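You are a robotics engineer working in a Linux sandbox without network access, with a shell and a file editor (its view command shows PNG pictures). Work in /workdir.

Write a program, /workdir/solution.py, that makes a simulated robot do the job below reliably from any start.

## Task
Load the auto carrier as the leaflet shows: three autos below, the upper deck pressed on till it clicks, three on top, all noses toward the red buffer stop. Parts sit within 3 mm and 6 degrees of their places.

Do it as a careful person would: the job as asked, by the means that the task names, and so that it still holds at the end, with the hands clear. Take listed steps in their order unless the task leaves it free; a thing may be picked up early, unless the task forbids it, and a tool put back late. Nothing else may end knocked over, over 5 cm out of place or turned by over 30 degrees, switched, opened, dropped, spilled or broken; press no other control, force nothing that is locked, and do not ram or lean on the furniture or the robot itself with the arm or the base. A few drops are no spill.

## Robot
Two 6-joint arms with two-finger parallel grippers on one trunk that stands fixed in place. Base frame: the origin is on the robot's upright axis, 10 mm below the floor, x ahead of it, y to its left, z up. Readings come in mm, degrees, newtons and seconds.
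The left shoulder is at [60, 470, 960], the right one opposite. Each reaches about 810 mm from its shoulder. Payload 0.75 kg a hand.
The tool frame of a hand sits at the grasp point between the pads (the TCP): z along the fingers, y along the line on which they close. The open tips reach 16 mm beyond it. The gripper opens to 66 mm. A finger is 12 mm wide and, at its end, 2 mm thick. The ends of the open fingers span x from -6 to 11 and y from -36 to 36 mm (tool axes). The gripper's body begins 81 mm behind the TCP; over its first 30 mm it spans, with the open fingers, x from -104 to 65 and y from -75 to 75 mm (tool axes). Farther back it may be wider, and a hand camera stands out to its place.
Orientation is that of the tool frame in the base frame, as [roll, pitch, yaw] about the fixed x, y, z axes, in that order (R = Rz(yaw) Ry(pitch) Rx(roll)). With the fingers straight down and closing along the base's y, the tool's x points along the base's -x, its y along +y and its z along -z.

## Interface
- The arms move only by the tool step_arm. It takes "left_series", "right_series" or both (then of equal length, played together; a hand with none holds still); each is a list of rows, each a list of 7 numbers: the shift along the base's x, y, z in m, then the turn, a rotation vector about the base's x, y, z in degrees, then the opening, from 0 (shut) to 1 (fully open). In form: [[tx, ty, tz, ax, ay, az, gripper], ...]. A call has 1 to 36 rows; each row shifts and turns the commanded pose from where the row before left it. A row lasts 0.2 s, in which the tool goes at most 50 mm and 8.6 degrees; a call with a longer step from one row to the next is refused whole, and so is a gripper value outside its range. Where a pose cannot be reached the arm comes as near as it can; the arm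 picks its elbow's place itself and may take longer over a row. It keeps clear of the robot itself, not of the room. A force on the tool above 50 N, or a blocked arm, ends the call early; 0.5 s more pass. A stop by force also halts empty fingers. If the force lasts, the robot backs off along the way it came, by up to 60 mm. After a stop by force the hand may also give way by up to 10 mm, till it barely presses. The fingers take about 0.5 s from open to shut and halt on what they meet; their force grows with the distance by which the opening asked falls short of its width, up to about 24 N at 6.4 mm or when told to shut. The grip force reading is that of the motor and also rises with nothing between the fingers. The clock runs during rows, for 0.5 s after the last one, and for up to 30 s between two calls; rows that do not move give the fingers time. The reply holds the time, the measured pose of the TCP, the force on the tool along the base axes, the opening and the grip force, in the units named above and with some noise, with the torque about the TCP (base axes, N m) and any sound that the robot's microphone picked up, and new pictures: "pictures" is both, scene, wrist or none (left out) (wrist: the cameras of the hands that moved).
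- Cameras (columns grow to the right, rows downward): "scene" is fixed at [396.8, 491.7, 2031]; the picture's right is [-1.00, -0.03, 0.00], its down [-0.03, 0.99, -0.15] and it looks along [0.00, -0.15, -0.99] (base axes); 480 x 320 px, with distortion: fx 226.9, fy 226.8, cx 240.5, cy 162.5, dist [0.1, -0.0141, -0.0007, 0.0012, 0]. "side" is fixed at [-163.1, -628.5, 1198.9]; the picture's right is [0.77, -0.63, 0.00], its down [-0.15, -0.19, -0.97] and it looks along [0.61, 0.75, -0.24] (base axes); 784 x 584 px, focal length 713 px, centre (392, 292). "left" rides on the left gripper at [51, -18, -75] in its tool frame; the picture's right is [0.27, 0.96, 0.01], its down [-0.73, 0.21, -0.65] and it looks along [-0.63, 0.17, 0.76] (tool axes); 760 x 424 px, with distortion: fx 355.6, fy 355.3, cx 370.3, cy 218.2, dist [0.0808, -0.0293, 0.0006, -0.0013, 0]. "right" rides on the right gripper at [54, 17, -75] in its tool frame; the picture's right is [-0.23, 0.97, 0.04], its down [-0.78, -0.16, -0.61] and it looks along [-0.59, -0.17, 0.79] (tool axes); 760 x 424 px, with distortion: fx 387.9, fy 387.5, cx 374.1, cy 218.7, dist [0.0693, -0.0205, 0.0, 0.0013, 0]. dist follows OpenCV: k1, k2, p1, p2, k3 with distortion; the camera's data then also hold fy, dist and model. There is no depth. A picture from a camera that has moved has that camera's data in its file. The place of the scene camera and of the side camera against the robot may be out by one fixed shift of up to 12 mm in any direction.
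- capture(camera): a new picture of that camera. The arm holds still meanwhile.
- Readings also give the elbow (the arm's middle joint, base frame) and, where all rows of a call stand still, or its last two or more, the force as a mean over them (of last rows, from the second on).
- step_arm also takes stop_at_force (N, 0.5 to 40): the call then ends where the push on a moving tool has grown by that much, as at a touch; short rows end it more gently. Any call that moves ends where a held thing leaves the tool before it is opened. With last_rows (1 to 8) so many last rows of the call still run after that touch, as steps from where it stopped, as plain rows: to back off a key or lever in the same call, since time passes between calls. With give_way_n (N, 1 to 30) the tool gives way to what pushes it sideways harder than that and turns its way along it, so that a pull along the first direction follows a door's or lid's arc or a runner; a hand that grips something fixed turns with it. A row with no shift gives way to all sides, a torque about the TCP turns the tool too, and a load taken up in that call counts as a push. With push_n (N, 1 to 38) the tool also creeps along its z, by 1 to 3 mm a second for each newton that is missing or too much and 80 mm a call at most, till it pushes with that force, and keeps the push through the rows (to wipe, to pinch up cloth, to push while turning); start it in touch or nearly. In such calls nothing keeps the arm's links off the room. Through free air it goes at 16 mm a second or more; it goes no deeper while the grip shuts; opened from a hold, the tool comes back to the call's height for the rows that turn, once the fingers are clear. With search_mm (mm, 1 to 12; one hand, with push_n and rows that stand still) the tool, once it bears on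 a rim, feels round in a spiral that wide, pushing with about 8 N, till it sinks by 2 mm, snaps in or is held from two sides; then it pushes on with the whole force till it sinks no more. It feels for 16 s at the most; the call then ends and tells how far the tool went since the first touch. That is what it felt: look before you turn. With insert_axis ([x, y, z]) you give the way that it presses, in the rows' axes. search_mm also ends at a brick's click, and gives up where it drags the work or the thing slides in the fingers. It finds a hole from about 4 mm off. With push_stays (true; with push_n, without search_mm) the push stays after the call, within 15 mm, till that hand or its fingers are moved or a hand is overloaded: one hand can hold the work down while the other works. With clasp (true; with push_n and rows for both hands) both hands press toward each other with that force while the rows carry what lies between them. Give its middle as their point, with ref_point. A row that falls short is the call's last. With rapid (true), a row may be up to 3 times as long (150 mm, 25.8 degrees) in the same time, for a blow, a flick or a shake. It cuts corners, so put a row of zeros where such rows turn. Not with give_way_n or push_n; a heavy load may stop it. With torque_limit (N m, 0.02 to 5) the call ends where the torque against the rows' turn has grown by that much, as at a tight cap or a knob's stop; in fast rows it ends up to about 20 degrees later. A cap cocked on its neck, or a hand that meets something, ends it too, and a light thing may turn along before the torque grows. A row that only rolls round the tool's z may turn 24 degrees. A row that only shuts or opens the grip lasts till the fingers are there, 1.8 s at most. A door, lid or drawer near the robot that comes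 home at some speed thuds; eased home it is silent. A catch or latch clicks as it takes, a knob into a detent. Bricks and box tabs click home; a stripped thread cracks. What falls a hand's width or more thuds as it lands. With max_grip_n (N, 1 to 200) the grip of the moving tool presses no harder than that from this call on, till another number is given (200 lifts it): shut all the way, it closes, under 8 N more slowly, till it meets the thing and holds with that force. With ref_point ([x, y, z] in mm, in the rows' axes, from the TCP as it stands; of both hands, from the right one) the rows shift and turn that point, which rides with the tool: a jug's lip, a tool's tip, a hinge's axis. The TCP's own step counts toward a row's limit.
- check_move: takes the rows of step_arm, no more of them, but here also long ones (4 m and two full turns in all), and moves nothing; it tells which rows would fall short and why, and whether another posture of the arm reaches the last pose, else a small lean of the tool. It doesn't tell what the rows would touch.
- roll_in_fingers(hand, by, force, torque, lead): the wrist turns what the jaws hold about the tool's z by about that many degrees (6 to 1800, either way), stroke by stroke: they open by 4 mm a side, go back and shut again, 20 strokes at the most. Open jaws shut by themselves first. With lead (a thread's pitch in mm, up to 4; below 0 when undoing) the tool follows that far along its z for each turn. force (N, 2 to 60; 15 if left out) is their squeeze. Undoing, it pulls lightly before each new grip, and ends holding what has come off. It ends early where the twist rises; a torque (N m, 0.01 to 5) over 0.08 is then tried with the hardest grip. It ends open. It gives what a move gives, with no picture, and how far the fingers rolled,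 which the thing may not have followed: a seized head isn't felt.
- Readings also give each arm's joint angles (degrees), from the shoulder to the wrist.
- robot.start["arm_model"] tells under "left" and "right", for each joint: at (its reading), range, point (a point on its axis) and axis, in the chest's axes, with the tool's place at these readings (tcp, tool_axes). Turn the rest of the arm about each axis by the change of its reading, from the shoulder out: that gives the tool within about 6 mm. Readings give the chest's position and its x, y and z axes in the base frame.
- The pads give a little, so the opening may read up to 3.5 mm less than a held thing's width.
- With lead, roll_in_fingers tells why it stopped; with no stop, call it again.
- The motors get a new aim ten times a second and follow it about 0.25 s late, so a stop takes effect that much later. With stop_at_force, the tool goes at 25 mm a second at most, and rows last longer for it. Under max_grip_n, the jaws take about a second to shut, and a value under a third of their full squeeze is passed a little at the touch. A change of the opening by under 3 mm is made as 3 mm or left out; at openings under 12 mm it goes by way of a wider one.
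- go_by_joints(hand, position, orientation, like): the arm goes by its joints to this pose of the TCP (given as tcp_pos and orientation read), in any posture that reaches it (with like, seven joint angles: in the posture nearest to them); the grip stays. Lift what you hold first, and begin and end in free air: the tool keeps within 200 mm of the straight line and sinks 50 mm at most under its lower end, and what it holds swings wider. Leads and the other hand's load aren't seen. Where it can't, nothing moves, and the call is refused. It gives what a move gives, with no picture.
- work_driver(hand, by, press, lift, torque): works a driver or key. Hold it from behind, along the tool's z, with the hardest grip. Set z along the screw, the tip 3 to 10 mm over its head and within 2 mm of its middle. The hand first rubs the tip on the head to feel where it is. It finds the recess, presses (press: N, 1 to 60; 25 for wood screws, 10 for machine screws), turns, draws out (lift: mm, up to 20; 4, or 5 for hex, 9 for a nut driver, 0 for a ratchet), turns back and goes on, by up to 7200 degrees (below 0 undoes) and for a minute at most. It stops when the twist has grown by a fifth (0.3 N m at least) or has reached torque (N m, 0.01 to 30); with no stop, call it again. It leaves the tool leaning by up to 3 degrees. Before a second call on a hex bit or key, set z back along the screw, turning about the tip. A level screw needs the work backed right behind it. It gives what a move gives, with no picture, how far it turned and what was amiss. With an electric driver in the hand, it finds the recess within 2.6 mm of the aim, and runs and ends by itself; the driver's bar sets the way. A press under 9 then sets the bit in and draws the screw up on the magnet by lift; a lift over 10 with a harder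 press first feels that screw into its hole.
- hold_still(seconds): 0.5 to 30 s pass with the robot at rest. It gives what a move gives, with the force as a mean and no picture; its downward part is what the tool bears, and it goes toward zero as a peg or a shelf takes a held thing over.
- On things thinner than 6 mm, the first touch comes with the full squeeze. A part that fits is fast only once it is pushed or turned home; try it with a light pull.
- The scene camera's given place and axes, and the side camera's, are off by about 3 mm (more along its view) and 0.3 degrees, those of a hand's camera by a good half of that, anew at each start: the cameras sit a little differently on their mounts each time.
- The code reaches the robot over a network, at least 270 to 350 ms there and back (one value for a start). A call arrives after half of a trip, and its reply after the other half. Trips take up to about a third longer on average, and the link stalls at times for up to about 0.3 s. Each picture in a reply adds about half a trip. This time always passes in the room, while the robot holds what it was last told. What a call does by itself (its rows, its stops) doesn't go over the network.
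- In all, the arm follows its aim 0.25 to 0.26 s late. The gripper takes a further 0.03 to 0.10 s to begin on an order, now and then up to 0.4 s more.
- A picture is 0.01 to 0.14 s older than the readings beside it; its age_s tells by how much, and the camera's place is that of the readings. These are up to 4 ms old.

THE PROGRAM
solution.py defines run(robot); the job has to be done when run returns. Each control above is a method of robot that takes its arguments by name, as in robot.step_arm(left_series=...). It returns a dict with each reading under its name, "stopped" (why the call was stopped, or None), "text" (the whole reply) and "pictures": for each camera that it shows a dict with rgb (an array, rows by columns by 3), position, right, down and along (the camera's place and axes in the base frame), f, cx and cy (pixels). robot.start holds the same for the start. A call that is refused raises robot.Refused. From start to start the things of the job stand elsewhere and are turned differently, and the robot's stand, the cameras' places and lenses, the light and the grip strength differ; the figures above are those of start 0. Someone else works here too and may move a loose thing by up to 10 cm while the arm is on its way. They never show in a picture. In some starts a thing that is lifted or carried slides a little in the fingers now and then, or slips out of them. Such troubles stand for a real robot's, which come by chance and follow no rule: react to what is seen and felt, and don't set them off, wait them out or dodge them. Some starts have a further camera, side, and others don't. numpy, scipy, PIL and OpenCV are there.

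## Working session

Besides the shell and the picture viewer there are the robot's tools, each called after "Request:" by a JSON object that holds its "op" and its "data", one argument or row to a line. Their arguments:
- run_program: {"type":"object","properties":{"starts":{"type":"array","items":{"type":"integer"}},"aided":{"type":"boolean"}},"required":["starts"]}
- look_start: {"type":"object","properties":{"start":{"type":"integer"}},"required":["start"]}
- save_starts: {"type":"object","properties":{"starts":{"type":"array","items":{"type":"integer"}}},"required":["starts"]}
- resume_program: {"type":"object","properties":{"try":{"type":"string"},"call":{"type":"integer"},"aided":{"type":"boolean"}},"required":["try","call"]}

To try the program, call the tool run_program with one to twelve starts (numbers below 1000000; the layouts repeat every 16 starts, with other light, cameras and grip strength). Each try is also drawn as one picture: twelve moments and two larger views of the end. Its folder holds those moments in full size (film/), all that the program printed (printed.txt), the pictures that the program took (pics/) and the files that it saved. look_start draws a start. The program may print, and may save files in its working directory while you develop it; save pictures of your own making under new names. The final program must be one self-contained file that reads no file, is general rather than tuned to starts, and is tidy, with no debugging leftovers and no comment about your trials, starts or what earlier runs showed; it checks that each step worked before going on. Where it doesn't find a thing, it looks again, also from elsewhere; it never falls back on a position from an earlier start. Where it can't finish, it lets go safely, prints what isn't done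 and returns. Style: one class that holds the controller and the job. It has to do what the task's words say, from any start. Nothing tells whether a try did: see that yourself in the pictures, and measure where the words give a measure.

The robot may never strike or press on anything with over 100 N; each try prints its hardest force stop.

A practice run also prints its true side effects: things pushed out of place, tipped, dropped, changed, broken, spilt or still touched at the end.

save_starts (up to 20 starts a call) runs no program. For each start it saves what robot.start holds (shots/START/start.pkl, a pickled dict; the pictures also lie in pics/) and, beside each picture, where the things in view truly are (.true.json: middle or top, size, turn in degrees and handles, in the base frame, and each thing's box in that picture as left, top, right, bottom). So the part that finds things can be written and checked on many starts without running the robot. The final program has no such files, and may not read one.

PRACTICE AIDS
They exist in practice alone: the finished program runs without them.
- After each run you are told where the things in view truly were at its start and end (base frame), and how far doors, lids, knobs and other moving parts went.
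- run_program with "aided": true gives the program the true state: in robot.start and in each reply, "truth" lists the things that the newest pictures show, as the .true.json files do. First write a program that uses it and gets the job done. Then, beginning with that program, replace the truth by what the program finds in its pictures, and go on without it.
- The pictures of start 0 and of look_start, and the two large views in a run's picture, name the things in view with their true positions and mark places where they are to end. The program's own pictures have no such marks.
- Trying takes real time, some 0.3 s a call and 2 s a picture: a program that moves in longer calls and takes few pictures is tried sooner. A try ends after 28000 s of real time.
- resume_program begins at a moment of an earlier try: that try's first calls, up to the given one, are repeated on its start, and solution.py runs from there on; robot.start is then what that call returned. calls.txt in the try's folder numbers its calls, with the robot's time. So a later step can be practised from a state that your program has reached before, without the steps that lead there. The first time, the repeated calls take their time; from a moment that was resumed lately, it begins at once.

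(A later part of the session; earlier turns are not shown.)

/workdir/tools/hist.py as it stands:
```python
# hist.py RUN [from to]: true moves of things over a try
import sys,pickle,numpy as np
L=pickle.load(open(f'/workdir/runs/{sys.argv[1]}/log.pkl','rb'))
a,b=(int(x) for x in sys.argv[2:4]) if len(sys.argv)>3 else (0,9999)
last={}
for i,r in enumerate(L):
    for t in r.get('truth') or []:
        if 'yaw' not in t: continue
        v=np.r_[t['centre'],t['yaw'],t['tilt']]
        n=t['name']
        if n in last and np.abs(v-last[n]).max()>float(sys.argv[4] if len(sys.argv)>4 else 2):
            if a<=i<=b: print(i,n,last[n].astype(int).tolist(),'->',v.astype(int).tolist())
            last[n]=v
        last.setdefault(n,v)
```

```bash
cd /workdir && awk '$1>=40 && $1<=66' runs/039_start136/notes.txt | cut -c1-120; echo; grep "seated?\| pick " runs/039_start127/notes.txt | tail -32 | cut -c1-110; python3 tools/hist.py 039_start127 200 400 1.5 | grep -v "orange" | head -50
```

```text
40 drive right 3 [332.95 -23.43 826.71] err [ 0.16  0.05  0.4  -0.06  0.04 -0.11]
41 drive right 2 [332.95 -23.43 820.71] err [ 0.67  1.02  2.97  0.25 -0.05 -0.17]
44 drive right 4 [333.29 -22.11 855.84] err [ 0.11 -0.5  -0.31 -0.09  0.04 -0.23]
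44 pick left red 1.40 side 0 roll (0, 0) [0.   0.   3.66] lean 15.00 36
45 drive right 21 [ 292.82 -318.97 1056.1 ] err [ 0.27  0.78 -0.67  0.11 -0.06 -0.2 ]
46 drive left 22 [333.6   -9.36 868.5 ] err [ 0.05  3.42 -3.19  0.19  0.21  0.01]
47   see red 2 0.82 0.72 290 [ 4.49  2.21  0.32 -0.03 -0.48 -0.72] 
48 drive left 2 [338.05  -7.1  845.83] err [ 1.62  2.31 -1.4  -0.06  0.12  0.12]
49   see red 2 0.81 0.64 277 [-0.07 -0.26  0.09 -0.39  0.88  0.17] 
50 drive left 2 [338.23  -7.34 829.86] err [-0.02  0.58 -1.08 -0.09  0.19 -0.06]
51 drive left 1 [338.23  -7.34 823.86] err [ 0.17  1.29 -0.97  0.31  0.19 -0.06]
52 gripped 22.00 23.34 [1.37 0.   2.65]
53 drive left 13 [397.34  86.25 892.16] err [-1.   -0.82  3.21 -0.14 -0.05  0.1 ]
54   hold 1 0.70 0.47 205 [ 0.19  0.07 -0.13  0.37 -0.03  0.02]
54   see carrier 1 0.04 0.31 12 [-1.02 -0.09 -0.04 -0.01 -0.02 -1.09] 
55 drive left 3 [397.32  86.07 875.29] err [-0.04  0.08 -0.42  0.01 -0.05 -0.09]
56 drive left 1 [397.32  86.07 867.99] err [-0.16  0.23  0.41  0.02 -0.06 -0.09]
57   hold 1 0.73 0.48 212 [ 0.01  0.04 -0.08  0.2  -0.01 -0.02]
57   see carrier 1 0.04 0.40 9 [ 0.5   0.06 -0.02 -0.   -0.02 -0.38] 
57   miss [0.1  0.2  2.99 0.1  0.25 2.97]
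58 drive left 2 [397.3   86.06 863.56] err [-0.05 -0.03 -0.05  0.01  0.14 -0.11]
58   miss [-0.02  0.08 -1.84 -0.02  0.15 -1.86]
60 drive left 4 [397.14  86.1  895.52] err [ 1.19  1.2  -0.13  0.1  -0.16  0.54]
61 drive left 6 [405.44  67.16 931.48] err [-1.07  0.35  2.14 -0.26  0.02  0.29]
62   see red 8 0.87 0.70 302 [  6.29  12.32 -39.37  -0.35  -0.29  19.73] 
62   see carrier 1 0.04 0.35 37 [-0.03 -0.82  0.01 -0.01 -0.03  0.45] 
62 SETBACK the carrier is not where it was
62 PRINT Setback: the carrier is not where it was.
63 drive left 8 [ 406.54  178.54 1079.16] err [ 0.84 -2.13 -1.7   0.16 -0.17 -0.02]
64   see carrier 15 0.61 0.78 454 [453. 203. 844.] 
64 pick left red 4.12 side 0 roll (-2, 2) [ 8.   -0.14  4.21] lean 14.99 30
65 drive left 8 [396.93 103.75 869.93] err [-1.99 -1.45  0.39 -0.03  0.1  -0.24]
66   see red 2 0.82 0.70 292 [ 0.18  1.68 -1.78  0.46 -0.1   0.51] 

139 pick left deck 1.99 side 0 roll (0, 0) [18.    0.   14.72] lean 25.00 47
150 seated? red [-0.47  0.29  0.25  0.06 -0.89  0.17]
150 seated? teal [ 0.3   0.67 -0.4  -0.05 -1.22  0.29]
150 seated? yellow [ 0.25  0.22  0.1  -0.9  -0.    0.1 ]
165 seated? deck [-0.37  0.87  0.92 -0.57  0.15 -0.09]
178 pick right blue 1.15 side 0 roll (0, 0) [0.   0.   4.45] lean 25.00 34
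194 pick left blue 1.71 side 0 roll (2, -2) [0.   0.14 4.67] lean 19.99 34
214 seated? blue [-0.1   0.17 -0.41 -1.47 -3.01 -0.54]
217 pick right white 0.91 side 0 roll (0, 0) [0.   0.   3.63] lean 15.00 34
232 pick left white 1.57 side 0 roll (0, 0) [0.   0.   4.46] lean 25.00 34
251 seated? white [ 1.74  0.59  0.02 -0.94 -0.88 -0.01]
254 pick right orange 0.16 side 0 roll (0, 0) [0.  0.  3.2] lean 10.00 34
269 pick left orange 2.58 side 0 roll (0, 0) [ 0.   -0.    5.21] lean 35.00 34
293 seated? orange [ 0.38 -0.53 -0.88 -4.01 -0.72 -1.17]
295 seated? blue [ 3.17  0.06  0.14 -0.27 -1.01 -0.16]
297 seated? blue [ 5.08 -0.28 -0.54 -2.5  -1.02 -0.16]
299 seated? blue [ 3.93 -0.36 -0.48 -1.15 -0.91 -0.18]
299 pick left blue 7.75 side 0 roll (2, 0) [0.   0.14 8.07] lean 24.98 34
321 seated? blue [-1.01  0.07  1.07 -1.66  3.03 -1.35]
323 seated? white [ 5.29 -0.5  -0.58 -1.37 -0.43 -0.16]
325 seated? white [ 5.57 -0.52 -0.42 -0.72 -0.57 -0.12]
327 pick left white 8.14 side 0 roll (-2, 0) [ 0.   -0.14  8.07] lean 24.98 34
345 seated? white [-0.63  0.55 -0.02 -1.3  -0.76  0.08]
347 seated? orange [ 0.03 -0.43 -0.77 -1.34 -0.55 -1.2 ]
349 seated? blue [-5.51 -0.04 -0.97 -1.26  0.38 -0.89]
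351 seated? blue [-5.38 -0.59 -0.01 -1.26  1.63 -0.52]
353 seated? blue [-4.97 -0.44 -0.02 -0.91  1.18 -0.69]
353 pick left blue 6.88 side 0 roll (2, 0) [0.   0.14 7.67] lean 19.99 34
376 seated? blue [ 0.58  0.74 -0.13 -1.07 -1.63 -0.36]
378 seated? white [-0.34 -0.59 -0.23 -1.52 -0.77 -0.13]
380 seated? orange [ 0.35 -0.67 -1.17 -6.31 -0.6  -1.12]
383 seated? orange [ 0.2  -0.45 -1.05 -4.7  -0.61 -1.01]
203 blue model van [420, -45, 806, -90, 1] -> [415, -12, 867, 28, 5]
204 blue model van [415, -12, 867, 28, 5] -> [478, 112, 888, 21, 2]
206 blue model van [478, 112, 888, 21, 2] -> [475, 110, 873, 21, 2]
207 blue model van [475, 110, 873, 21, 2] -> [477, 112, 865, 21, 2]
208 blue model van [477, 112, 865, 21, 2] -> [475, 112, 865, 21, 2]
210 blue model van [475, 112, 865, 21, 2] -> [474, 112, 860, 22, 2]
211 red model coupe [475, 112, 836, 21, 1] -> [477, 110, 835, 21, 1]
211 yellow model pickup [609, 163, 837, 21, 1] -> [609, 161, 837, 21, 1]
211 blue model van [474, 112, 860, 22, 2] -> [476, 111, 857, 20, 1]
225 white model coupe [424, -213, 806, -82, 0] -> [428, -47, 830, -30, 1]
227 white model coupe [428, -47, 830, -30, 1] -> [430, -46, 813, -30, 1]
228 white model coupe [430, -46, 813, -30, 1] -> [429, -46, 806, -31, 1]
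229 white model coupe [429, -46, 806, -31, 1] -> [432, -45, 806, -31, 0]
241 white model coupe [432, -45, 806, -31, 0] -> [543, 136, 892, 21, 0]
243 white model coupe [543, 136, 892, 21, 0] -> [544, 137, 873, 21, 1]
244 white model coupe [544, 137, 873, 21, 1] -> [542, 135, 866, 21, 1]
247 white model coupe [542, 135, 866, 21, 1] -> [542, 136, 860, 21, 2]
248 auto carrier [543, 137, 813, 21, 1] -> [544, 135, 813, 21, 1]
248 teal model wagon [543, 137, 836, 21, 1] -> [543, 134, 836, 21, 1]
248 blue model van [476, 111, 857, 20, 1] -> [477, 109, 857, 21, 1]
248 white model coupe [542, 136, 860, 21, 2] -> [543, 135, 858, 21, 1]
248 upper deck [543, 137, 842, 21, 1] -> [543, 135, 841, 21, 1]
308 blue model van [477, 109, 857, 21, 1] -> [472, 111, 883, 21, 2]
310 blue model van [472, 111, 883, 21, 2] -> [472, 108, 871, 21, 2]
311 blue model van [472, 108, 871, 21, 2] -> [471, 107, 863, 21, 2]
312 blue model van [471, 107, 863, 21, 2] -> [470, 109, 863, 21, 2]
315 blue model van [470, 109, 863, 21, 2] -> [471, 107, 863, 21, 2]
317 blue model van [471, 107, 863, 21, 2] -> [471, 108, 860, 21, 2]
318 blue model van [471, 108, 860, 21, 2] -> [472, 107, 858, 20, 3]
335 white model coupe [543, 135, 858, 21, 1] -> [542, 134, 889, 21, 1]
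337 white model coupe [542, 134, 889, 21, 1] -> [543, 136, 872, 21, 1]
338 white model coupe [543, 136, 872, 21, 1] -> [543, 134, 866, 21, 1]
341 white model coupe [543, 134, 866, 21, 1] -> [542, 135, 860, 21, 2]
342 white model coupe [542, 135, 860, 21, 2] -> [542, 135, 858, 21, 1]
360 blue model van [472, 107, 858, 20, 3] -> [471, 109, 859, 21, 3]
361 teal model wagon [543, 134, 836, 21, 1] -> [543, 136, 836, 21, 1]
361 blue model van [471, 109, 859, 21, 3] -> [475, 112, 886, 21, 1]
363 blue model van [475, 112, 886, 21, 1] -> [475, 110, 871, 21, 1]
364 blue model van [475, 110, 871, 21, 1] -> [475, 111, 864, 21, 1]
365 blue model van [475, 111, 864, 21, 1] -> [476, 111, 866, 21, 1]
367 blue model van [476, 111, 866, 21, 1] -> [474, 110, 865, 20, 0]
369 blue model van [474, 110, 865, 20, 0] -> [475, 112, 864, 21, 0]
372 blue model van [475, 112, 864, 21, 0] -> [477, 112, 859, 20, 1]
373 blue model van [477, 112, 859, 20, 1] -> [476, 112, 857, 21, 1]
```

```bash
cd /workdir && ls && wc -l dev/*.py solution.py && diff solution.py dev_039/solution_039.py && echo same
```

```text
__pycache__
dev
dev_016
dev_018
dev_019
dev_020
dev_021
dev_023
dev_024
dev_027
dev_031
dev_037
dev_039
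exp
pics
runs
shots
solution.py
start0
tools
view
   226 dev/arms.py
   113 dev/geom.py
    10 dev/head.py
  1119 dev/job.py
   107 dev/leaflet.py
    90 dev/models.py
   281 dev/vision.py
  1919 solution.py
  3865 total
same
```

```bash
cd /workdir && sed -n 1,420p dev/job.py
```

```text
from arms import *
# ---- BEGIN
# --------------------------------------------------------------- the job

TROUBLES = (RuntimeError, ValueError, KeyError, cv2.error)
GRIP_FORCE = 18
PUSHES = (8, 16, 23, 30, 35, 38)
GRIP_TOLERANCE = (2, 1.2, 1.3, 1.5, 2, 1.5)
# How high above its seat a part is aimed for its release, and how high the deck stands till it is pressed home.
HOVER, UNPRESSED = 3.5, 1.3
# By kind of part and the side that it lies on: where the fingertips go (y, z), the width between
# them, and the roll at which the part is put down. A fallen part tips on from that roll by itself.
GRASPS = {("auto", 0): (0, 2.5, 21.8, 0), ("auto", 90): (0, 9.6, 13.0, 37), ("auto", 180): (0, 6.8, 21.8, 124),
          ("deck", 0): (0, 15, 34.2, 0), ("deck", 90): (9, 21.5, 9.4, 28)}
# How far a touched part, and an auto that rides on it, may have moved: along and about the base's axes.
NUDGED, SHAKEN = (3, 3, 0.7, 0.4, 0.4, 1.5), (4, 4, 2, 6, 6, 6)
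# With more of its paint around it, a fit is a patch of some larger thing. Wood is too like the other paints for that.
MOST_CAMOUFLAGE = {"red": 0.2, "teal": 0.12, "blue": 0.12}
PARKED = {"left": hand_pose((290, 300, 1100), -20), "right": hand_pose((290, -320, 1040), 20)}
LEAFLET_VIEWS = [hand_pose((x, y, 1100), yaw, lean) for x, y, yaw, lean in (
    (290, 400, 50, -15), (270, 470, 35, -20), (280, 400, 75, -15), (240, 460, 60, -20),
    (280, 530, 10, -18), (330, 430, 25, -15), (300, 340, 55, -20))]
# The space behind the deck where other things may stand. The hands keep out of it.
CLUTTER = shape([("white", [(x, y - back, z) for x, y in ends
                            for back, z in ((0, 0), (0, 60), (28, 128), (240, 128), (240, 0))])
                 for ends in (((-200, -60), (200, -60)), ((-230, 10), (-100, -75)))])


class AutoLoader:
    """Drives both arms, keeps track of the parts and loads the carrier."""

    def __init__(self, robot):
        self.robot = robot
        self.left, self.right = self.arms = [new_arm(hand, robot.start) for hand in ("left", "right")]
        self.left.other, self.right.other = self.right, self.left
        self.scale = 1.0
        self.table = 800.0
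        self.things = {}
        self.stays = []
        self.last_seen = {}
        self.hunches = []
        self.order = []
        self.loaded = set()
        self.brought = None
        self.placed = []
        self.clicked = False
        self.upset = False
        self.setbacks = 0
        self.fixtures = {}
        self.page = None
        self.ground = None
        self.backdrop = None
        self.take_readings(robot.start)

    # ------------------------------------------------------------ moving

    def take_readings(self, reply):
        for arm in self.arms:
            arm.joints = backward(arm, read_pose(reply, arm.hand), np.array(reply[arm.hand + "_joint angles"])[JOINTS])
            arm.width = reply[arm.hand + "_gripper_width"]
        self.clicked |= any(sound in str(reply.get("heard")) for sound in ("snap", "click"))
        for line in reply["text"].splitlines():  #DEV
            if not line.startswith(("left", "right", "chest", "time_s", "stopped")): note("text", line[:200])  #DEV

    def tool(self, arm):
        return forward(arm, arm.joints + arm.offsets)[0]

    def holder(self, name):
        return next((arm for arm in self.arms if arm.held == name), None)

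    def send(self, arm, steps, **options):
        """Run these shifts and turns of the command, up to a stop."""
        rows = []
        for step in steps:
            parts = 1 + int(max(norm(step[:3]) / 48, norm(step[3:]) / 8.5))
            rows += [[*(step[:3] / parts / 1000).tolist(), *(step[3:] / parts).tolist(),
                      float(arm.opening / OPEN)]] * parts
        for first in range(0, len(rows), 36):
            reply = self.robot.step_arm(**{arm.hand + "_series": rows[first:first + 36]}, **options)
            self.take_readings(reply)
            if reply["stopped"]:
                note("stopped", reply["stopped"])  #DEV
                arm.command = command_for(arm, arm.joints, 0)
                doubt_play(arm)
                break
        if arm.held:
            self.put(arm.held, self.tool(arm) @ arm.hold)
            if arm.width < 4:
                name, arm.held = arm.held, None
                self.forget(name)
                self.last_seen[name][2, 3] = self.rest_height(name) + 35
                self.nudge("carrier")
                raise RuntimeError(f"the {title(name)} has slipped out of the fingers")
        return reply

    def drive(self, arm, *goals, pace=12, free=True, swing=60):
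        """Take the tool through these true poses, leading each joint by its sag and dead band.

        No joint may turn by more than swing from one pose to the next.
        """
        way = [arm.joints + arm.offsets]
        for goal in goals:
            joints = posture(arm, goal)
            if joints is None or np.abs(joints - way[-1]).max() > swing:
                raise RuntimeError(f"the {arm.hand} arm does not reach {goal[:3, 3].round()}")
            way += between(arm, way[-1], joints, pace)
        steps = []
        for a, b in zip(way, way[1:]):
            command = command_for(arm, b - arm.offsets, np.clip((b - a) / 0.1, -1, 1))
            steps.append(gap(arm.command, command))
            arm.command = command
        reply = self.send(arm, steps + [np.zeros(6)])
        if norm(reply[arm.hand + "_ft_force"]) > 30 and norm(gap(goals[-1], self.tool(arm))[:3]) > 15:
            self.relax(arm)
            doubt_play(arm)
            raise RuntimeError(f"something holds the {arm.hand} hand back")
        if free and not reply["stopped"]:
            went = way[-1] - way[-2] if len(steps) > 3 else arm.joints + arm.offsets - way[0]
            learn_play(arm, went, np.abs(way[-1] - way[0])[1:5].max())
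        note("drive", arm.hand, len(steps), goals[-1][:3, 3], "err", gap(goals[-1], self.tool(arm)))  #DEV
        return reply

    def settle(self, arm, goal, tolerance):
        """Bring the tool to within a tolerance (along and about its axes) of a goal close by; False if held back."""
        shortfall = np.zeros(3)
        for attempt in range(8):
            self.drive(arm, goal)
            miss = twist(inv(goal) @ self.tool(arm))
            if np.all(np.abs(miss) < np.multiply(tolerance, 1 + attempt / 6)):
                break
            shortfall += miss[:3]
            if norm(shortfall) > 12:
                self.relax(arm)
                doubt_play(arm)
                return False
        return True

    def relax(self, arm):
        """Stop pressing on whatever the tool touches."""
        command = command_for(arm, arm.joints, 0)
        step, arm.command = gap(arm.command, command), command
        self.send(arm, [step / 2] * 2)

    def set_opening(self, arm, opening):
        arm.opening = opening
        self.send(arm, [np.zeros(6)] * (3 if opening else 6), max_grip_n=GRIP_FORCE)

    def bulk(self, name):
        return bulk(name, round(self.scale, 2))

    def room(self, body, T, spared, margin=0):
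        """How far a body at pose T is from the fixtures and, less a margin, from all parts but one."""
        gaps = [distance(body, T, *fixture) for fixture in self.fixtures.values()]
        gaps += [distance(body, T, self.bulk(name), thing.pose) - margin
                 for name, thing in self.things.items() if name != spared]
        return min(gaps, default=np.inf)

    def apart(self, arm, hand, T):
        """How far an arm's hand at pose T is from the other hand."""
        return distance(hand, T, bulk("hand", OPEN), self.tool(arm.other))

    def passable(self, arm, route):
        """Whether the hand and its load keep clear of everything on the way through these poses."""
        postures = [posture(arm, T) for T in route]
        if any(joints is None for joints in postures):
            return False
        hand = bulk("hand", round(max(arm.width, arm.opening)))
        bodies = [(hand, np.eye(4))] + ([(self.bulk(arm.held), arm.hold)] if arm.held else [])
        nearest = min(self.apart(arm, hand, self.tool(arm)) - 2, 16)
        for first, last in zip(postures, postures[1:]):
            for joints in between(arm, first, last, 25):
                T = forward(arm, joints)[0]
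                if self.apart(arm, hand, T) < nearest or any(
                        self.room(body, T @ U, arm.held, 15) < 0 or self.trespasses(body, T @ U) for body, U in bodies):
                    return False
        return True

    def outside(self, points):
        """How far these points lie outside the ground on which the job's parts were found."""
        return (points[..., :2] @ self.ground[:, :2].T + self.ground[:, 2]).max(-1)

    def trespasses(self, body, T):
        """Whether a body at pose T is low over the rest of the table, where other things stand."""
        points = apply(T, body.spots[::3])
        return self.ground is not None and np.any((self.outside(points) > 30) & (points[:, 2] < self.table + 75))

    def travel(self, arm, goal):
        """Go up, across and down to a goal, by the lowest free way."""
        arm.parked = False
        here = self.tool(arm)
        for height in (50, 70, 90, 115, 150, 200, 250, 300):
            first, last = (raised(arm, T, self.table + height) for T in (here, goal))
            hub = (330, arm.points[1, 1] / 4, max(first[2, 3], last[2, 3]))
            for stops in ([], [(first[:3, 3], last)], [(last[:3, 3], first)], [(hub, first), (hub, last)]):
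                route = [first, *(raised(arm, shift(*place) @ scaled(T, 0), 0) for place, T in stops), last]
                if self.passable(arm, route) and akin(arm, last, goal):
                    if self.drive(arm, *route, goal, pace=35, swing=360)["stopped"]:
                        raise RuntimeError(f"the {arm.hand} arm was stopped on its way")
                    return
        raise RuntimeError(f"the {arm.hand} hand has no free way")

    def park(self, arm):
        if not arm.parked and not arm.held:
            self.travel(arm, PARKED[arm.hand])
            arm.parked = True

    # ------------------------------------------------------------ seeing

    def snap(self, arm):
        """A new picture from a hand camera, with the fingers masked out."""
        picture = self.robot.capture(camera=arm.hand)["pictures"][arm.hand]
        arm.joints = backward(arm, camera_pose(picture) @ inv(arm.mount), arm.joints)
        view = develop(picture)
        if arm.width > OPEN - 2 and len(arm.mount_errors) < 7:
            learn_mount(arm, view)
        view.arm, view.joints = arm, arm.joints
        view.pose, tool, _ = true_camera(arm, arm.joints)
        view.clear &= 1 - outline(view, fingers(arm.width), inv(view.pose) @ tool, 4)
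        view.clear[:8] = 0
        view.fits = []  #DEV
        shot(view)  #DEV
        return view

    def in_view(self, view, T):
        """A pose in the base frame as one in the camera's frame and in the parts' nominal size."""
        return scaled(inv(view.pose) @ T, 1 / self.scale)

    def in_base(self, view, T):
        return view.pose @ scaled(T, self.scale)

    def rest_height(self, name):
        return self.table + (35.0 if name == "carrier" else 5.5) * self.scale

    def base(self, name):
        """The part with which one goes along once it is loaded."""
        return "carrier" if name in ["deck", *self.order[:3]] else "deck"

    def seat(self, name):
        """Where a part belongs, in the frame of its base."""
        if name not in AUTOS:
            return np.eye(4)
        level, bay = divmod(self.order.index(name), 3)
        return scaled(shift(BAYS[bay], 0, level * DECK_FLOOR), self.scale)

    def riders(self, name, T):
        """The poses of the parts that are loaded on one at pose T."""
        return {rider: T @ self.seat(rider) for rider in self.loaded if self.base(rider) == name}

    def unhidden(self, view, name, T):
        """The pixels in which neither the fingers nor the other parts hide a part at pose T."""
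        clear = view.clear.copy()
        own = outline(view, BODIES[name], self.in_view(view, T))
        poses = {other: thing.pose for other, thing in self.things.items() if other != name}
        for other, U in (poses | self.riders(name, T)).items():
            U = self.in_view(view, U)
            if U[2, 3] < 20:
                continue
            cover = outline(view, BODIES[other], U, 3)
            rows, columns = (a[::1 + len(a) // 100] for a in np.nonzero(own & cover))
            if len(rows):
                mine = cast(BODIES[name], *rays_through(view, self.in_view(view, T), columns, rows))[0]
                theirs = cast(BODIES[other], *rays_through(view, U, columns, rows))[0]
                both = np.isfinite(mine + theirs)
                if 2 * (theirs < mine)[both].sum() > both.sum():
                    clear &= 1 - cover
        return clear

    def match(self, view, name, guess, doubt, clear, slack):
        """Fit a part to the picture from a guess that may be some slack (mm) off, and rate the fit."""
        guess = self.in_view(view, guess)
        reach = int(np.clip(slack * view.K[0, 0] / norm(guess[:3, 3]), 5, 26))
        found = fit(view, BODIES[name], guess, doubt, clear, (reach, reach // 2 + 2, 4, 3))
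        found.paint = agreement(view, BODIES[name], found.pose, clear)
        found.shown = showing(view, BODIES[name], found.pose)
        found.score = found.share * found.paint * min(found.count / 50, 1)
        found.merit = found.score * found.count ** 0.5
        return found

    def search(self, view, name, radius, side):
        """Fits of a part, lying on this side, at its likeliest poses around the place where it was last seen."""
        if held := view.arm.held:
            cover = outline(view, BODIES[held], self.in_view(view, self.things[held].pose), 8)
            view = amended(view, clear=view.clear & (1 - cover))
        last = self.things[name].pose if name in self.things else self.last_seen[name]
        heights = [last[2, 3]] + [self.rest_height(name)] * bool(abs(last[2, 3] - self.rest_height(name)) > 10)
        guesses = [guess for z in heights for guess in likely_poses(
            view, BODIES[name], np.append(last[:2, 3], z), radius, self.scale, 3 if side else 4, side)]

        def fitted(guess):
            if name in AUTOS:
                return self.match(view, name, guess, (6, 6, 12, 6, 6, 8), view.clear, 6)
            return self.match(view, name, guess, (12, 12, 15, 5, 5, 5), self.unhidden(view, name, guess), 10)

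        if name in AUTOS:
            fits = [fitted(guess @ turn(z=flip)) for guess in guesses for flip in (0, 180)]
            fits = [found for found in fits
                    if found.score > 0.4 or camouflage(view, BODIES[name], found.pose) < MOST_CAMOUFLAGE.get(name, 1)]
        else:
            fits = [fitted(shift(*nearer * (view.pose - guess)[:3, 3]) @ facing(guess, last))
                    for guess in guesses for nearer in (-0.06, 0, 0.06)]
            fits.sort(key=lambda found: -found.merit)
            fits += [fitted(self.in_base(view, found.pose @ shift(bay))) for found in fits[:1] for bay in BAYS]
        lowest = self.rest_height(name) - (80 if self.ground is None else 22)
        return [found for found in fits if found.shown > 0.55 and self.in_base(view, found.pose)[2, 3] > lowest]

    def sight(self, view, name, radius=0):
        """A part's pose by this picture, or None. With a radius, it is also sought that far from where it was.

        A fit at the expected pose is believed more readily than one elsewhere, and rules out
        those that differ from it mainly in depth. A part in a hand cannot be far from where that holds it.
        """
        thing, fits, confirmed = self.things.get(name), [], False
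        if thing and showing(view, BODIES[name], self.in_view(view, thing.pose)) > (0.4 if name in AUTOS else 0.15):
            if self.ground is None:
                doubt, slack = (12, 12, 12, 4, 4, 4), 10
            else:
                doubt, slack = ((3, 3, 2, 4, 4, 4) if name in AUTOS else (2, 2, 1, 0.7, 0.7, 1.5)), 4
            mix_ups = [turn(z=180)] if name in AUTOS else [shift(bay * self.scale) for bay in BAYS if bay]
            guesses = [thing.pose] + [thing.pose @ mix_up for mix_up in mix_ups if radius]
            fits = [self.match(view, name, T, doubt, self.unhidden(view, name, T), slack) for T in guesses]
            if self.ground is not None and norm(gap(thing.pose, self.in_base(view, fits[0].pose))) < 9:
                fits[0].score += 0.07
                confirmed = fits[0].score > 0.3
            fits[0].merit *= 1.15
        elif thing and self.ground is not None:
            return None
        if radius and not (fits and fits[0].score > 0.48):
            for side in (0, 90, 180) if self.upset and name != "carrier" else (0,):
                fits += self.search(view, name, radius, side)
        if thing and self.holder(name):
            fits = [found for found in fits if norm(gap(thing.pose, self.in_base(view, found.pose))[:3]) < 35]
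        if confirmed:
            fits = [found for found in fits if not in_line(fits[0].pose, found.pose)]
        found = max(fits, key=lambda found: found.merit, default=None)
        self.fits = fits  #DEV
        if found: note("  see", name, len(fits), "%.2f %.2f %d" % (found.share, found.paint, found.count), gap(thing.pose, self.in_base(view, found.pose)) if thing else twist(self.in_base(view, found.pose))[:3].round(), side_of(self.in_base(view, found.pose)) or "")  #DEV
        if found: view.fits.append((name, found.pose))  #DEV
        if found is None or found.score < 0.25:
            self.hunches += [Record(name=name, score=weak.score, pose=self.in_base(view, weak.pose))
                             for weak in fits if weak.score > 0.11]
            return None
        self.hunches = [hunch for hunch in self.hunches if hunch.name != name]
        self.enter(view, name, found)
        return self.in_base(view, found.pose)

    def next_hunch(self, names):
        """The free place, not yet looked into, where one of these parts fitted best without being believed."""
        for best in sorted(self.hunches, key=lambda hunch: -hunch.score):
            if best.name in names and self.room(self.bulk(best.name), best.pose, best.name) > -5:
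                self.hunches = [hunch for hunch in self.hunches if norm(gap(best.pose, hunch.pose)[:2]) > 25]
                return best.pose[:3, 3]
        return None

    def forget(self, name):
        self.last_seen[name] = self.things.pop(name).pose.copy()

    def put(self, name, T, doubt=(100,) * 6):
        """Note that a part has come to a new pose, give or take a doubt along and about the base's axes."""
        grounded = self.ground is None or name == "carrier"
        level = grounded or abs(T[2, 3] - self.rest_height(name)) < 9 and tilt(T) < 4
        self.things[name] = Record(name=name, pose=T, anchor=T, doubt=np.array(doubt), sightings=[],
                                   grounded=grounded, level=level)
        for rider, U in self.riders(name, T).items():
            self.put(rider, U, SHAKEN if rider in AUTOS else NUDGED)

    def nudge(self, name):
        """Note that a part and its load may have been shifted a little."""
        if name in self.things:
            self.put(name, self.things[name].pose, NUDGED)

    def enter(self, view, name, found):
        """Add a fit to the sightings of a part. If it does not agree with them, the part has moved."""
        wobble = inv(axes(found.pose)) @ lever(found.pose[:3, 3]) * np.repeat([0.3, 0.2], 3)
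        spread = (12 if name == "carrier" else 3) * inv(found.info + 1e-3 * np.eye(6)) + wobble @ wobble.T
        sighting = Record(arm=view.arm, joints=view.joints, eye=view.pose[:3, 3], pose=found.pose,
                          weight=np.linalg.cholesky(inv(spread)).T, misfit=0.0)
        T = self.in_base(view, found.pose)
        leap = 60 if self.ground is None else 20 if name == "carrier" else 8
        if name not in self.things or np.abs(gap(self.things[name].pose, T)).max() > leap:
            self.put(name, T)
        thing = self.things[name]
        if not thing.sightings:
            self.stays.append(thing)
        thing.sightings.append(sighting)
        self.adjust()
        view.pose = true_camera(view.arm, view.joints)[0]
        if sighting.misfit > 12: note("  misfit", name, sighting.misfit)  #DEV
        if sighting.misfit > 40 and len(thing.sightings) > 1 and found.shown > 0.5 * (name not in AUTOS):
            thing.sightings.pop()
            self.put(name, T)
            self.enter(view, name, found)

    def adjust(self):
        """Refine the arms' errors, the parts' size, the table's height and all poses from all sightings."""
        size = 14 + 6 * len(self.stays)
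        for sweep in range(8):
            H, g = np.zeros((size, size)), np.zeros(size)

            def add(index, J, residual, trust=1.0):
                H[np.ix_(index, index)] += trust * J.T @ J
                g[index] -= trust * J.T @ residual

            add([12, 13], np.diag([1 / 0.06, 1 / 20]), [(self.scale - 1) / 0.06, (self.table - 800) / 20])
            for k, arm in enumerate(self.arms):
                at_work = forward(arm, np.array([35, 35, 70, 0, 75, 0]))[1][:3] / 8
                J = np.vstack([np.eye(6) / 3, at_work])
                add(6 * k + np.arange(6), J, J @ arm.offsets)
            for k, stay in enumerate(self.stays):
                own = 14 + 6 * k + np.arange(6)
                add(own, np.diag(1 / stay.doubt), gap(stay.anchor, stay.pose) / stay.doubt)
                if stay.level:
                    slant = np.degrees([-stay.pose[1, 2], stay.pose[0, 2]]) / 0.7
                    add(own[3:5], np.eye(2) / 0.7, slant, 1 / (1 + slant @ slant / 4))
                if stay.grounded:
                    above = (stay.pose[2, 3] - self.rest_height(stay.name)) / 2
                    add([own[2], 13], np.array([[0.5, -0.5]]), [above], 1 / (1 + above ** 2 / 4))
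                for seen in stay.sightings:
                    camera, tool, J = true_camera(seen.arm, seen.joints)
                    T = camera @ scaled(seen.pose, self.scale)
                    ray = T[:3, 3] - camera[:3, 3]
```

```bash
cd /workdir && sed -n 420,790p dev/job.py
```

```text
                    ray = T[:3, 3] - camera[:3, 3]
                    weight = seen.weight @ axes(T).T
                    J = np.c_[lever(T[:3, 3] - tool[:3, 3]) @ J, np.r_[ray / self.scale, 0, 0, 0], -np.eye(6)]
                    residual = weight @ gap(stay.pose, T)
                    seen.misfit = residual @ residual if sweep else seen.misfit
                    add(np.r_[6 * (seen.arm is self.right) + np.arange(6), 12, own], weight @ J, residual,
                        1 / (1 + seen.misfit / 12))
            step = np.linalg.solve(H, g)
            self.left.offsets += step[:6]
            self.right.offsets += step[6:12]
            self.scale += step[12]
            self.table += step[13]
            for stay, change in zip(self.stays, step[14:].reshape(-1, 6)):
                stay.pose = moved(stay.pose, change)
            if sweep and np.abs(step).max() < 0.1:
                break
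        self.sd = np.sqrt(np.diag(inv(H)))  #DEV

    def spots(self, *names):
        """Points all over these parts."""
        return np.vstack([apply(self.things[name].pose, self.bulk(name).spots) for name in names])

    def vantage(self, arm, points, choices):
        """A picture of these points from the best of some (cost, pose) choices, where the hand hides few of them."""
        self.park(arm.other)
        lens, eye, hand = arm.lens, inv(arm.true_mount), bulk("hand", OPEN)
        clear = lens.clear & (1 - outline(lens, fingers(arm.width if arm.held else OPEN), eye))
        if arm.held:
            clear &= 1 - outline(lens, self.bulk(arm.held), eye @ arm.hold)
        clear = cv2.erode(clear, np.ones((21, 21)), borderValue=0)
        rated = []
        for cost, T in choices:
            within = raised(arm, T, 0)
            hidden = 1 - sample(clear, project(lens, apply(eye @ inv(within), points))[None]).mean()
            rated.append((cost + 15 * hidden + norm(gap(T, within)) / 60, within))
        for _, goal in sorted(rated, key=lambda choice: choice[0]):
            if posture(arm, goal, roomy=True) is not None and self.room(hand, goal, arm.held) > 22:
                self.open_wide(arm)
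                self.travel(arm, goal)
                return self.snap(arm)
        raise RuntimeError(f"the {arm.hand} camera cannot be brought over {points.mean(0).round()}")

    def look(self, arm, points, away, taken):
        """A picture of these points from this far away, from a side unlike those of the pictures taken."""
        here, eye, choices = self.tool(arm), arm.mount[:3, 3], []
        aims = [(19, -2.5 * eye[1], 0), (12, -4.5 * eye[1], 0)] if arm.held else [(9, 0, 0), (20, 0, 0)]
        for yaw, lean, roll, ray in product(range(0, 360, 15), (5, 25), (0, -15, 15), TIP + aims - eye):
            T = turn(z=yaw) @ turn(x=roll) @ hand_pose((0, 0, 0), 0, lean)
            T = shift(*points.mean(0) - apply(T, eye + away * ray / norm(ray))) @ T
            alike = sum(np.exp(-(norm(gap(view.pose, T @ arm.mount)[3:]) / 60) ** 2) for view in taken)
            choices.append((norm(gap(here, T)[3:]) / 150 + 3 * alike + abs(roll) / 30, T))
        taken.append(self.vantage(arm, points, choices))
        return taken[-1]

    def open_wide(self, arm):
        """Lift the fingers clear of the parts, and have them open on their next move."""
        if arm.held or arm.opening == OPEN:
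            return
        for _ in range(4):
            T = self.tool(arm)
            if all(distance(bulk("hand", width), T, self.bulk(name), thing.pose) > 10
                   for name, thing in self.things.items() for width in (round(arm.width), OPEN)):
                break
            self.drive(arm, raised(arm, T, tips(T)[2] + 30), pace=35)
        arm.opening = OPEN

    def locate(self, name):
        """A part's pose. If it is not known, look for it where it was, and then all over the table.

        Whatever looks a little like it gets a closer look.
        """
        def seek(x, y, spread, away):
            self.last_seen[name] = shift(x, y, last[2, 3]) @ scaled(last, 0)
            arm = self.left if y > 40 or self.left.held else self.right
            area = [apply(self.last_seen[name], self.bulk(name).spots[::8]), around((x, y, last[2, 3]), spread)]
            self.sight(self.look(arm, np.vstack(area), away + 70 * (name not in AUTOS), views), name, 220)

        if name not in self.things and self.holder(name):
            self.check_hold(self.snap(self.holder(name)))
        views, last = [], self.last_seen[name]
        for place in [last[:2, 3]] * 3 + [(440, -250), (440, 0), (440, 250)]:
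            if name not in self.things:
                seek(*place, 70, 270)
            if name not in self.things and (hunch := self.next_hunch([name])) is not None:
                seek(*hunch[:2], 25, 250 if self.ground is None else 200)
        if name not in self.things:
            self.last_seen[name] = last
            raise RuntimeError(f"the {title(name)} is not to be seen")
        return self.things[name].pose

    # --------------------------------------------------------- surveying

    def read_leaflet(self):
        """The autos in the leaflet's order: below and then on top, each from the rear to the buffer stop."""
        arm, costs = self.left, np.zeros((6, 6))
        orders = np.array(list(permutations(range(6))))
        self.drive(arm, raised(arm, self.tool(arm), 1100), pace=35)
        for goal in LEAFLET_VIEWS:
            self.drive(arm, goal, pace=35, swing=360)
            view = self.snap(arm)
            H = find_page(view)
            if H is None:
                continue
            self.page = Record(joints=view.joints, pose=page_pose(view, H)[0])
            for bay, cost in drawn_autos(view, H):
                costs[bay] += cost
            totals = costs[range(6), orders].sum(1)
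            best, second = np.argsort(totals)[:2]
            note("leaflet", orders[best], totals[best], totals[second])  #DEV
            if totals[second] - totals[best] > 18:
                self.fence_leaflet()
                return [list(AUTOS)[k] for k in orders[best]]
        raise RuntimeError("the leaflet cannot be read")

    def fence_leaflet(self):
        """Keep the hands out of a margin around the leaflet, which stands on the table like a tent."""
        camera = true_camera(self.left, self.page.joints)[0]
        foot = apply(camera @ self.page.pose, (PAGE[0] / 2, PAGE[1], 0))
        size = np.clip((self.table - camera[2, 3]) / (foot[2] - camera[2, 3]), 0.95, 1.05)
        page = camera @ scaled(self.page.pose, size)
        ridge = apply(page, (size * PAGE[0] / 2, 0, 0))
        depth, height = size * PAGE[1] * np.sin(np.radians([PAGE_LEAN, 90 - PAGE_LEAN]))
        profile = [(-18, 15), (18, 15), (55, -height), (-depth - 25, -height)]
        tent = [(side * (size * PAGE[0] / 2 + 15), y, z) for side in (1, -1) for y, z in profile]
        self.fixtures["leaflet"] = shape([("white", tent)]), pose(ridge, (0, 0, heading(page)))

    def survey(self, arm, names, centre):
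        """Find these parts, and look at them from enough sides to learn the arm's errors."""
        views = []
        for count in range(10):
            known = [name for name in names if name in self.things]
            middle = self.spots(*known).mean(0) if known else np.append(centre, self.rest_height(names[0]))
            if known == names:
                view = self.look(arm, self.spots(*names), 290, views)
            elif count > 1 and (hunch := self.next_hunch(names - self.things.keys())) is not None:
                view = self.look(arm, around(hunch, 30), 250, views)
            else:
                view = self.look(arm, around(middle, 100), 350, views)
            for name in names:
                self.last_seen[name] = shift(*middle[:2], self.rest_height(name))
                self.sight(view, name, 260)
            self.fence_leaflet()
            self.upset |= count > 4
            note("survey", arm.offsets, np.median(arm.mount_errors, 0)[:3], self.scale, self.table)  #DEV
            if count >= 3 and all(name in self.things and len(self.things[name].sightings) > (len(names) == 1) + 1
                                  for name in names):
                return views
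        for name in names:
            self.locate(name)
        return views

    def buffer_redness(self, views, T):
        """How red the pictures are where the buffer stop would be with the carrier at pose T."""
        beam = np.array([(131.3, y, 1.4) for y in range(-12, 13, 2)])
        values = []
        for view in views:
            pixels = project(view, apply(self.in_view(view, T), beam))[None]
            values += list(tone(sample(view.smooth, pixels))[sample(view.clear, pixels) > 0, 0])
        note("redness", len(values), np.mean(values or [0.0]))  #DEV
        return np.mean(values + [0.65] * 3)

    def survey_table(self):
        """Find all parts, then fit them afresh in all pictures with what has been learnt of the arms."""
        views = self.survey(self.left, ["carrier"], (460, 250)) + self.survey(self.right, ["deck", *AUTOS], (450, -110))
        for view in views:
            view.pose = true_camera(view.arm, view.joints)[0]
        carrier = self.things["carrier"]
        carrier.pose = max((carrier.pose, carrier.pose @ turn(z=180)), key=lambda T: self.buffer_redness(views, T))
        self.put("carrier", carrier.pose)
        for view, name in product(views, self.things):
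            wanted = name == "carrier" or view.arm is self.left
            if wanted and showing(view, BODIES[name], self.in_view(view, self.things[name].pose)) > 0.6:
                self.sight(view, name)
        self.stays = [stay for stay in self.stays if stay is not carrier]
        self.adjust()
        self.fence_leaflet()
        self.ground = ConvexHull(self.spots(*self.things)[:, :2]).equations
        self.backdrop = facing(self.things["deck"].pose, turn(z=90))
        self.fence_clutter("deck")
        return True

    def fence_clutter(self, name):
        """Keep the hands out of the space behind the deck's first place.

        If a part is found in that space again and again, the space is taken to begin behind the part.
        """
        for depth in range(0, 90 if self.setbacks > 1 else 1, 3):
            fence = self.fixtures["clutter"] = CLUTTER, self.backdrop @ shift(y=-depth)
            if distance(self.bulk(name), self.things[name].pose, *fence) > min(4 * self.setbacks, 22):
                break

    # ---------------------------------------------------------- planning

    def side(self, name):
        """The side on which a part lies, or lay when it was taken up."""
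        return self.holder(name).job.side if self.holder(name) else side_of(self.things[name].pose)

    def grips(self, name, side=0, offsets=None, leans=range(-25, 36, 5)):
        """Ways to hold a part, as jobs that lead nowhere yet. A grip is the tool's pose in the part's frame.

        After repeated setbacks the costs are shuffled, so that other ways get their turn.
        """
        kind, pitch, lifts = ("auto", 8, (0, 3)) if name in AUTOS else (name, 18, (0,))
        if (kind, abs(side)) not in GRASPS:
            return []
        y, z, width, edge = GRASPS[kind, abs(side)]
        middle = scaled(pose((0, y * np.sign(side), z), (-side, 0, 0)), self.scale)
        if side:
            offsets, leans, lifts = [0], range(-20, 21, 5), (0,)
        jobs, chance = [], np.random.default_rng(self.setbacks)
        for flip, lean, offset, margin, lift in product(
                (180, 0), leans, offsets or pitch * np.arange(-2, 3), (13, 7), lifts):
            cost = ((lean - 10) / 20) ** 2 + (offset / pitch) ** 2 * (not offsets)
            cost += 3 * (chance.random() * self.setbacks > 1)
            jobs.append(Record(cost=cost + 0.3 * (flip == 0) + 2 * (margin < 10) + 2 * lift, side=side, lift=lift,
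                               grip=middle @ hand_pose((offset, 0, 0), flip, lean), edge=edge * np.sign(side),
                               width=width * self.scale, opening=round(width * self.scale) + margin, poses=[]))
        return jobs

    def rolled(self, name, job, T, roll):
        """The part's pose and the grip on it, if the hand is rolled about the part's length at pose T.

        Where the part is taken, the hand alone is rolled, and its fingers keep clear of the ground.
        Later the part rolls with it.
        """
        if job.poses:
            return shift(z=abs(np.radians(roll)) * job.width / 2) @ T @ turn(x=roll), job.grip
        up = turn(x=job.side)[2, :3]
        pivot = shift(*tips(job.grip) + (4 if name in AUTOS else 7) * up)
        grip = pivot @ turn(x=roll) @ inv(pivot) @ job.grip
        for up in (up, T[2, :3]):
            ground = self.scale * (BODIES[name].spots @ up).min()
            lowest = (apply(grip, bulk("hand", job.opening).spots) @ up).min()
            grip = shift(*up * max(ground + 2 + job.lift - lowest, 0)) @ grip
        return T, grip

    def stance(self, arm, name, job, T, limit):
        """A job continued to the part's pose T with the best roll about its length, or None."""
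        rolls = np.array([0] if job.side and job.poses else [0, 2, -2, 4, -4, 8, -8, 12, -12, 16, -16, 20, -20])
        wrist = apply(job.grip, (0, 0, -WRIST))
        wrists = apply(T, Rotation.from_euler("x", rolls[:, None], degrees=True).apply(wrist))
        reach = norm(wrists + (0, 0, 30) - arm.points[1])
        costs = job.cost + (rolls / (3 if job.poses or job.side else 5)) ** 2 + (np.maximum(reach - 520, 0) / 45) ** 2
        hand, best = bulk("hand", job.opening), None
        for cost, roll in sorted(zip(costs[reach < REACH - 4], rolls[reach < REACH - 4])):
            if cost >= limit:
                break
            U, grip = self.rolled(name, job, T, roll)
            if posture(arm, U @ grip, roomy=True) is None:
                continue
            if arm.other.held and any(self.apart(arm, hand, shift(z=z) @ U @ grip) < 22 for z in range(0, 140, 20)):
                continue
            cost += max(3 - self.room(hand, U @ grip, name), 0) ** 2
            if cost < limit:
                limit, best = cost, amended(job, cost=cost, grip=grip, poses=job.poses + [U])
                best.roll = getattr(job, "roll", ()) + (int(roll),)  #DEV
        return best

    def plan(self, arm, name, jobs, poses, limit=60, span=0):
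        """These jobs, each continued to one of these poses: the best one, and then those within a span of it."""
        plans = []
        for job, T in product(sorted(jobs, key=lambda job: job.cost), poses):
            if job.cost < limit and (job := self.stance(arm, name, job, T, limit)):
                plans.append(job)
                limit = min(limit, job.cost + span)
        return sorted((job for job in plans if job.cost <= limit), key=lambda job: job.cost)

    def takes(self, arm, name, grips=None):
        """The ways in which an arm can take a part where it is, or the one in which it holds it."""
        source = self.things[name].pose
        if arm.held:
            return [amended(arm.job, cost=0, grip=inv(arm.hold), poses=[source])]
        return self.plan(arm, name, grips or self.grips(name, self.side(name)), [source], span=8)

    def free_spots(self, arm, name):
        """Poses for a part on the ground between the arms, each with its cost: the even and central ones first."""
        middle = np.array([400, -10, self.table + 3])
        view = self.look(arm, around(middle, 90), 330, [])
        for other in self.things.keys() & AUTOS.keys() - self.loaded - {arm.held}:
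            self.sight(view, other, 130 * (other == name))
        grid, pixels = plan_view(view, middle, 200, 2)
        tones = cv2.GaussianBlur(tone(sample(view.smooth, pixels)) * STRESS, (0, 0), 1.5)
        rough = norm(cv2.morphologyEx(tones, cv2.MORPH_GRADIENT, np.ones((3, 3))))
        rough[sample(view.clear, pixels) == 0] = 0.3
        rough += np.maximum(self.outside(grid) - 20, 0) / (1 if name in AUTOS else 70)
        self.rough = rough  #DEV
        spots, half = [], 20 if name in AUTOS else 58
        for yaw in range(0, 180, 30):
            footprint = np.zeros((2 * half + 1,) * 2, np.uint8)
            cv2.fillConvexPoly(footprint, np.int32(cv2.boxPoints(((half, half), (2 * half - 6, 22), yaw)).round()), 1)
            costs = 25 * cv2.dilate(rough, footprint)[::6, ::6] + (norm(grid[::6, ::6] - middle) / 150) ** 2
            spots += [(cost, *place[:2], yaw) for cost, place in zip(costs.flat, grid[::6, ::6].reshape(-1, 3))]
        spots, chosen = np.array(sorted(spots)), []
        while len(spots) and spots[0, 0] < 30 and len(chosen) < 160:
            cost, x, y, yaw = spots[0]
            spot = pose((x, y, middle[2]), (0, 0, yaw))
            free = self.outside(spot[:3, 3]) < 0 and self.room(self.bulk(name), spot, name) > 16
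            chosen += [(cost, spot), (cost, spot @ turn(z=180))] * bool(free)
            spots = spots[norm(spots[:, 1:] - spots[0, 1:]) > 28 * free]
        return chosen

    def plan_relay(self, arm, name, target):
        """How an arm can put a part on a spot where it rights itself, or from which the left arm can load it."""
        spots = self.free_spots(arm, name)
        takes, gives = self.takes(arm, name), self.plan(self.left, name, self.grips(name), [target], span=5)
        best, limit = [], 80
        for count, (cost, spot) in enumerate(spots):
            if not (takes and gives) or cost > limit or best and count > 30:
                break
            if takes[0].side:
                spot = spot @ scaled(lying(BODIES[name], takes[0].edge), self.scale)
            elif onward := self.plan(self.left, name, gives, [spot], gives[0].cost + 4 + 2 * self.setbacks):
                cost += 2 * onward[0].cost
            else:
                continue
            for job in self.plan(arm, name, takes, [spot], limit - cost):
                best, limit = [job], job.cost + cost
                note("  relay", count, spot[:2, 3], heading(spot), cost, job.cost)  #DEV
        return best

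    def plan_handover(self):
        """How the right arm can take the deck by one end and hold it out, with the way down to its middle free."""
        source = self.things["deck"].pose
        end = -np.sign(source[1, 0])
        grips = []
        for job in self.grips("deck", 0, [70 * end, 84 * end], range(-35, 36, 5)):
            free = (end * apply(job.grip, bulk("hand", OPEN).spots)[:, 0]).min()
            if free > 5:
                grips.append(amended(job, cost=job.cost + max(48 - free, 0) / 3))
        takes = self.takes(self.right, "deck", grips)
        for height in (45, 60, 80):
            spots = [pose((x, y, self.table + height), (0, 0, -90 * end)) for x in (400, 440) for y in (0, 30)]
            spots = [spot for spot in spots if self.room(self.bulk("deck"), spot, "deck") > 18]
            if jobs := self.plan(self.right, "deck", takes, spots):
                return jobs
        return []

    # ---------------------------------------------------------- handling

    def pick(self, arm, name, job):
        """Take hold of a part as planned, looking at it again on the way down.

        If the fingers meet the ground early, the part lies that much higher than it looked.
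        """
        note("pick", arm.hand, name, job.cost, "side", job.side, "roll", job.roll, tips(job.grip), "lean", np.degrees(np.arcsin(job.grip[2, 0])), job.opening)  #DEV

        def above(T, height):
            return shift(z=height) @ T @ job.grip

        def look_again(T, radius, slack):
            if self.sight(self.snap(arm), name, radius) is None:
                self.forget(name)
            elif np.abs(gap(T, self.things[name].pose)).max() < slack:
                return self.things[name].pose
            raise RuntimeError(f"the {title(name)} is not where it was")

        self.park(arm.other)
        self.open_wide(arm)
        self.travel(arm, above(job.poses[0], 45))
        T = look_again(job.poses[0], 150, 20)
        arm.opening = job.opening
        self.drive(arm, above(T, 22))
        T = look_again(T, 70, 8)
        self.drive(arm, above(T, 6))
        if not self.settle(arm, above(T, 0), GRIP_TOLERANCE):
            T = shift(z=np.clip(gap(above(T, -2), self.tool(arm))[2], 0, 7)) @ T
            if not self.settle(arm, above(T, 0), GRIP_TOLERANCE):
                raise RuntimeError(f"something keeps the fingers from the {title(name)}")
        arm.hold = inv(self.tool(arm)) @ T
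        arm.hold[1, 3] -= apply(arm.hold, tips(job.grip))[1]
        self.set_opening(arm, 0)
```

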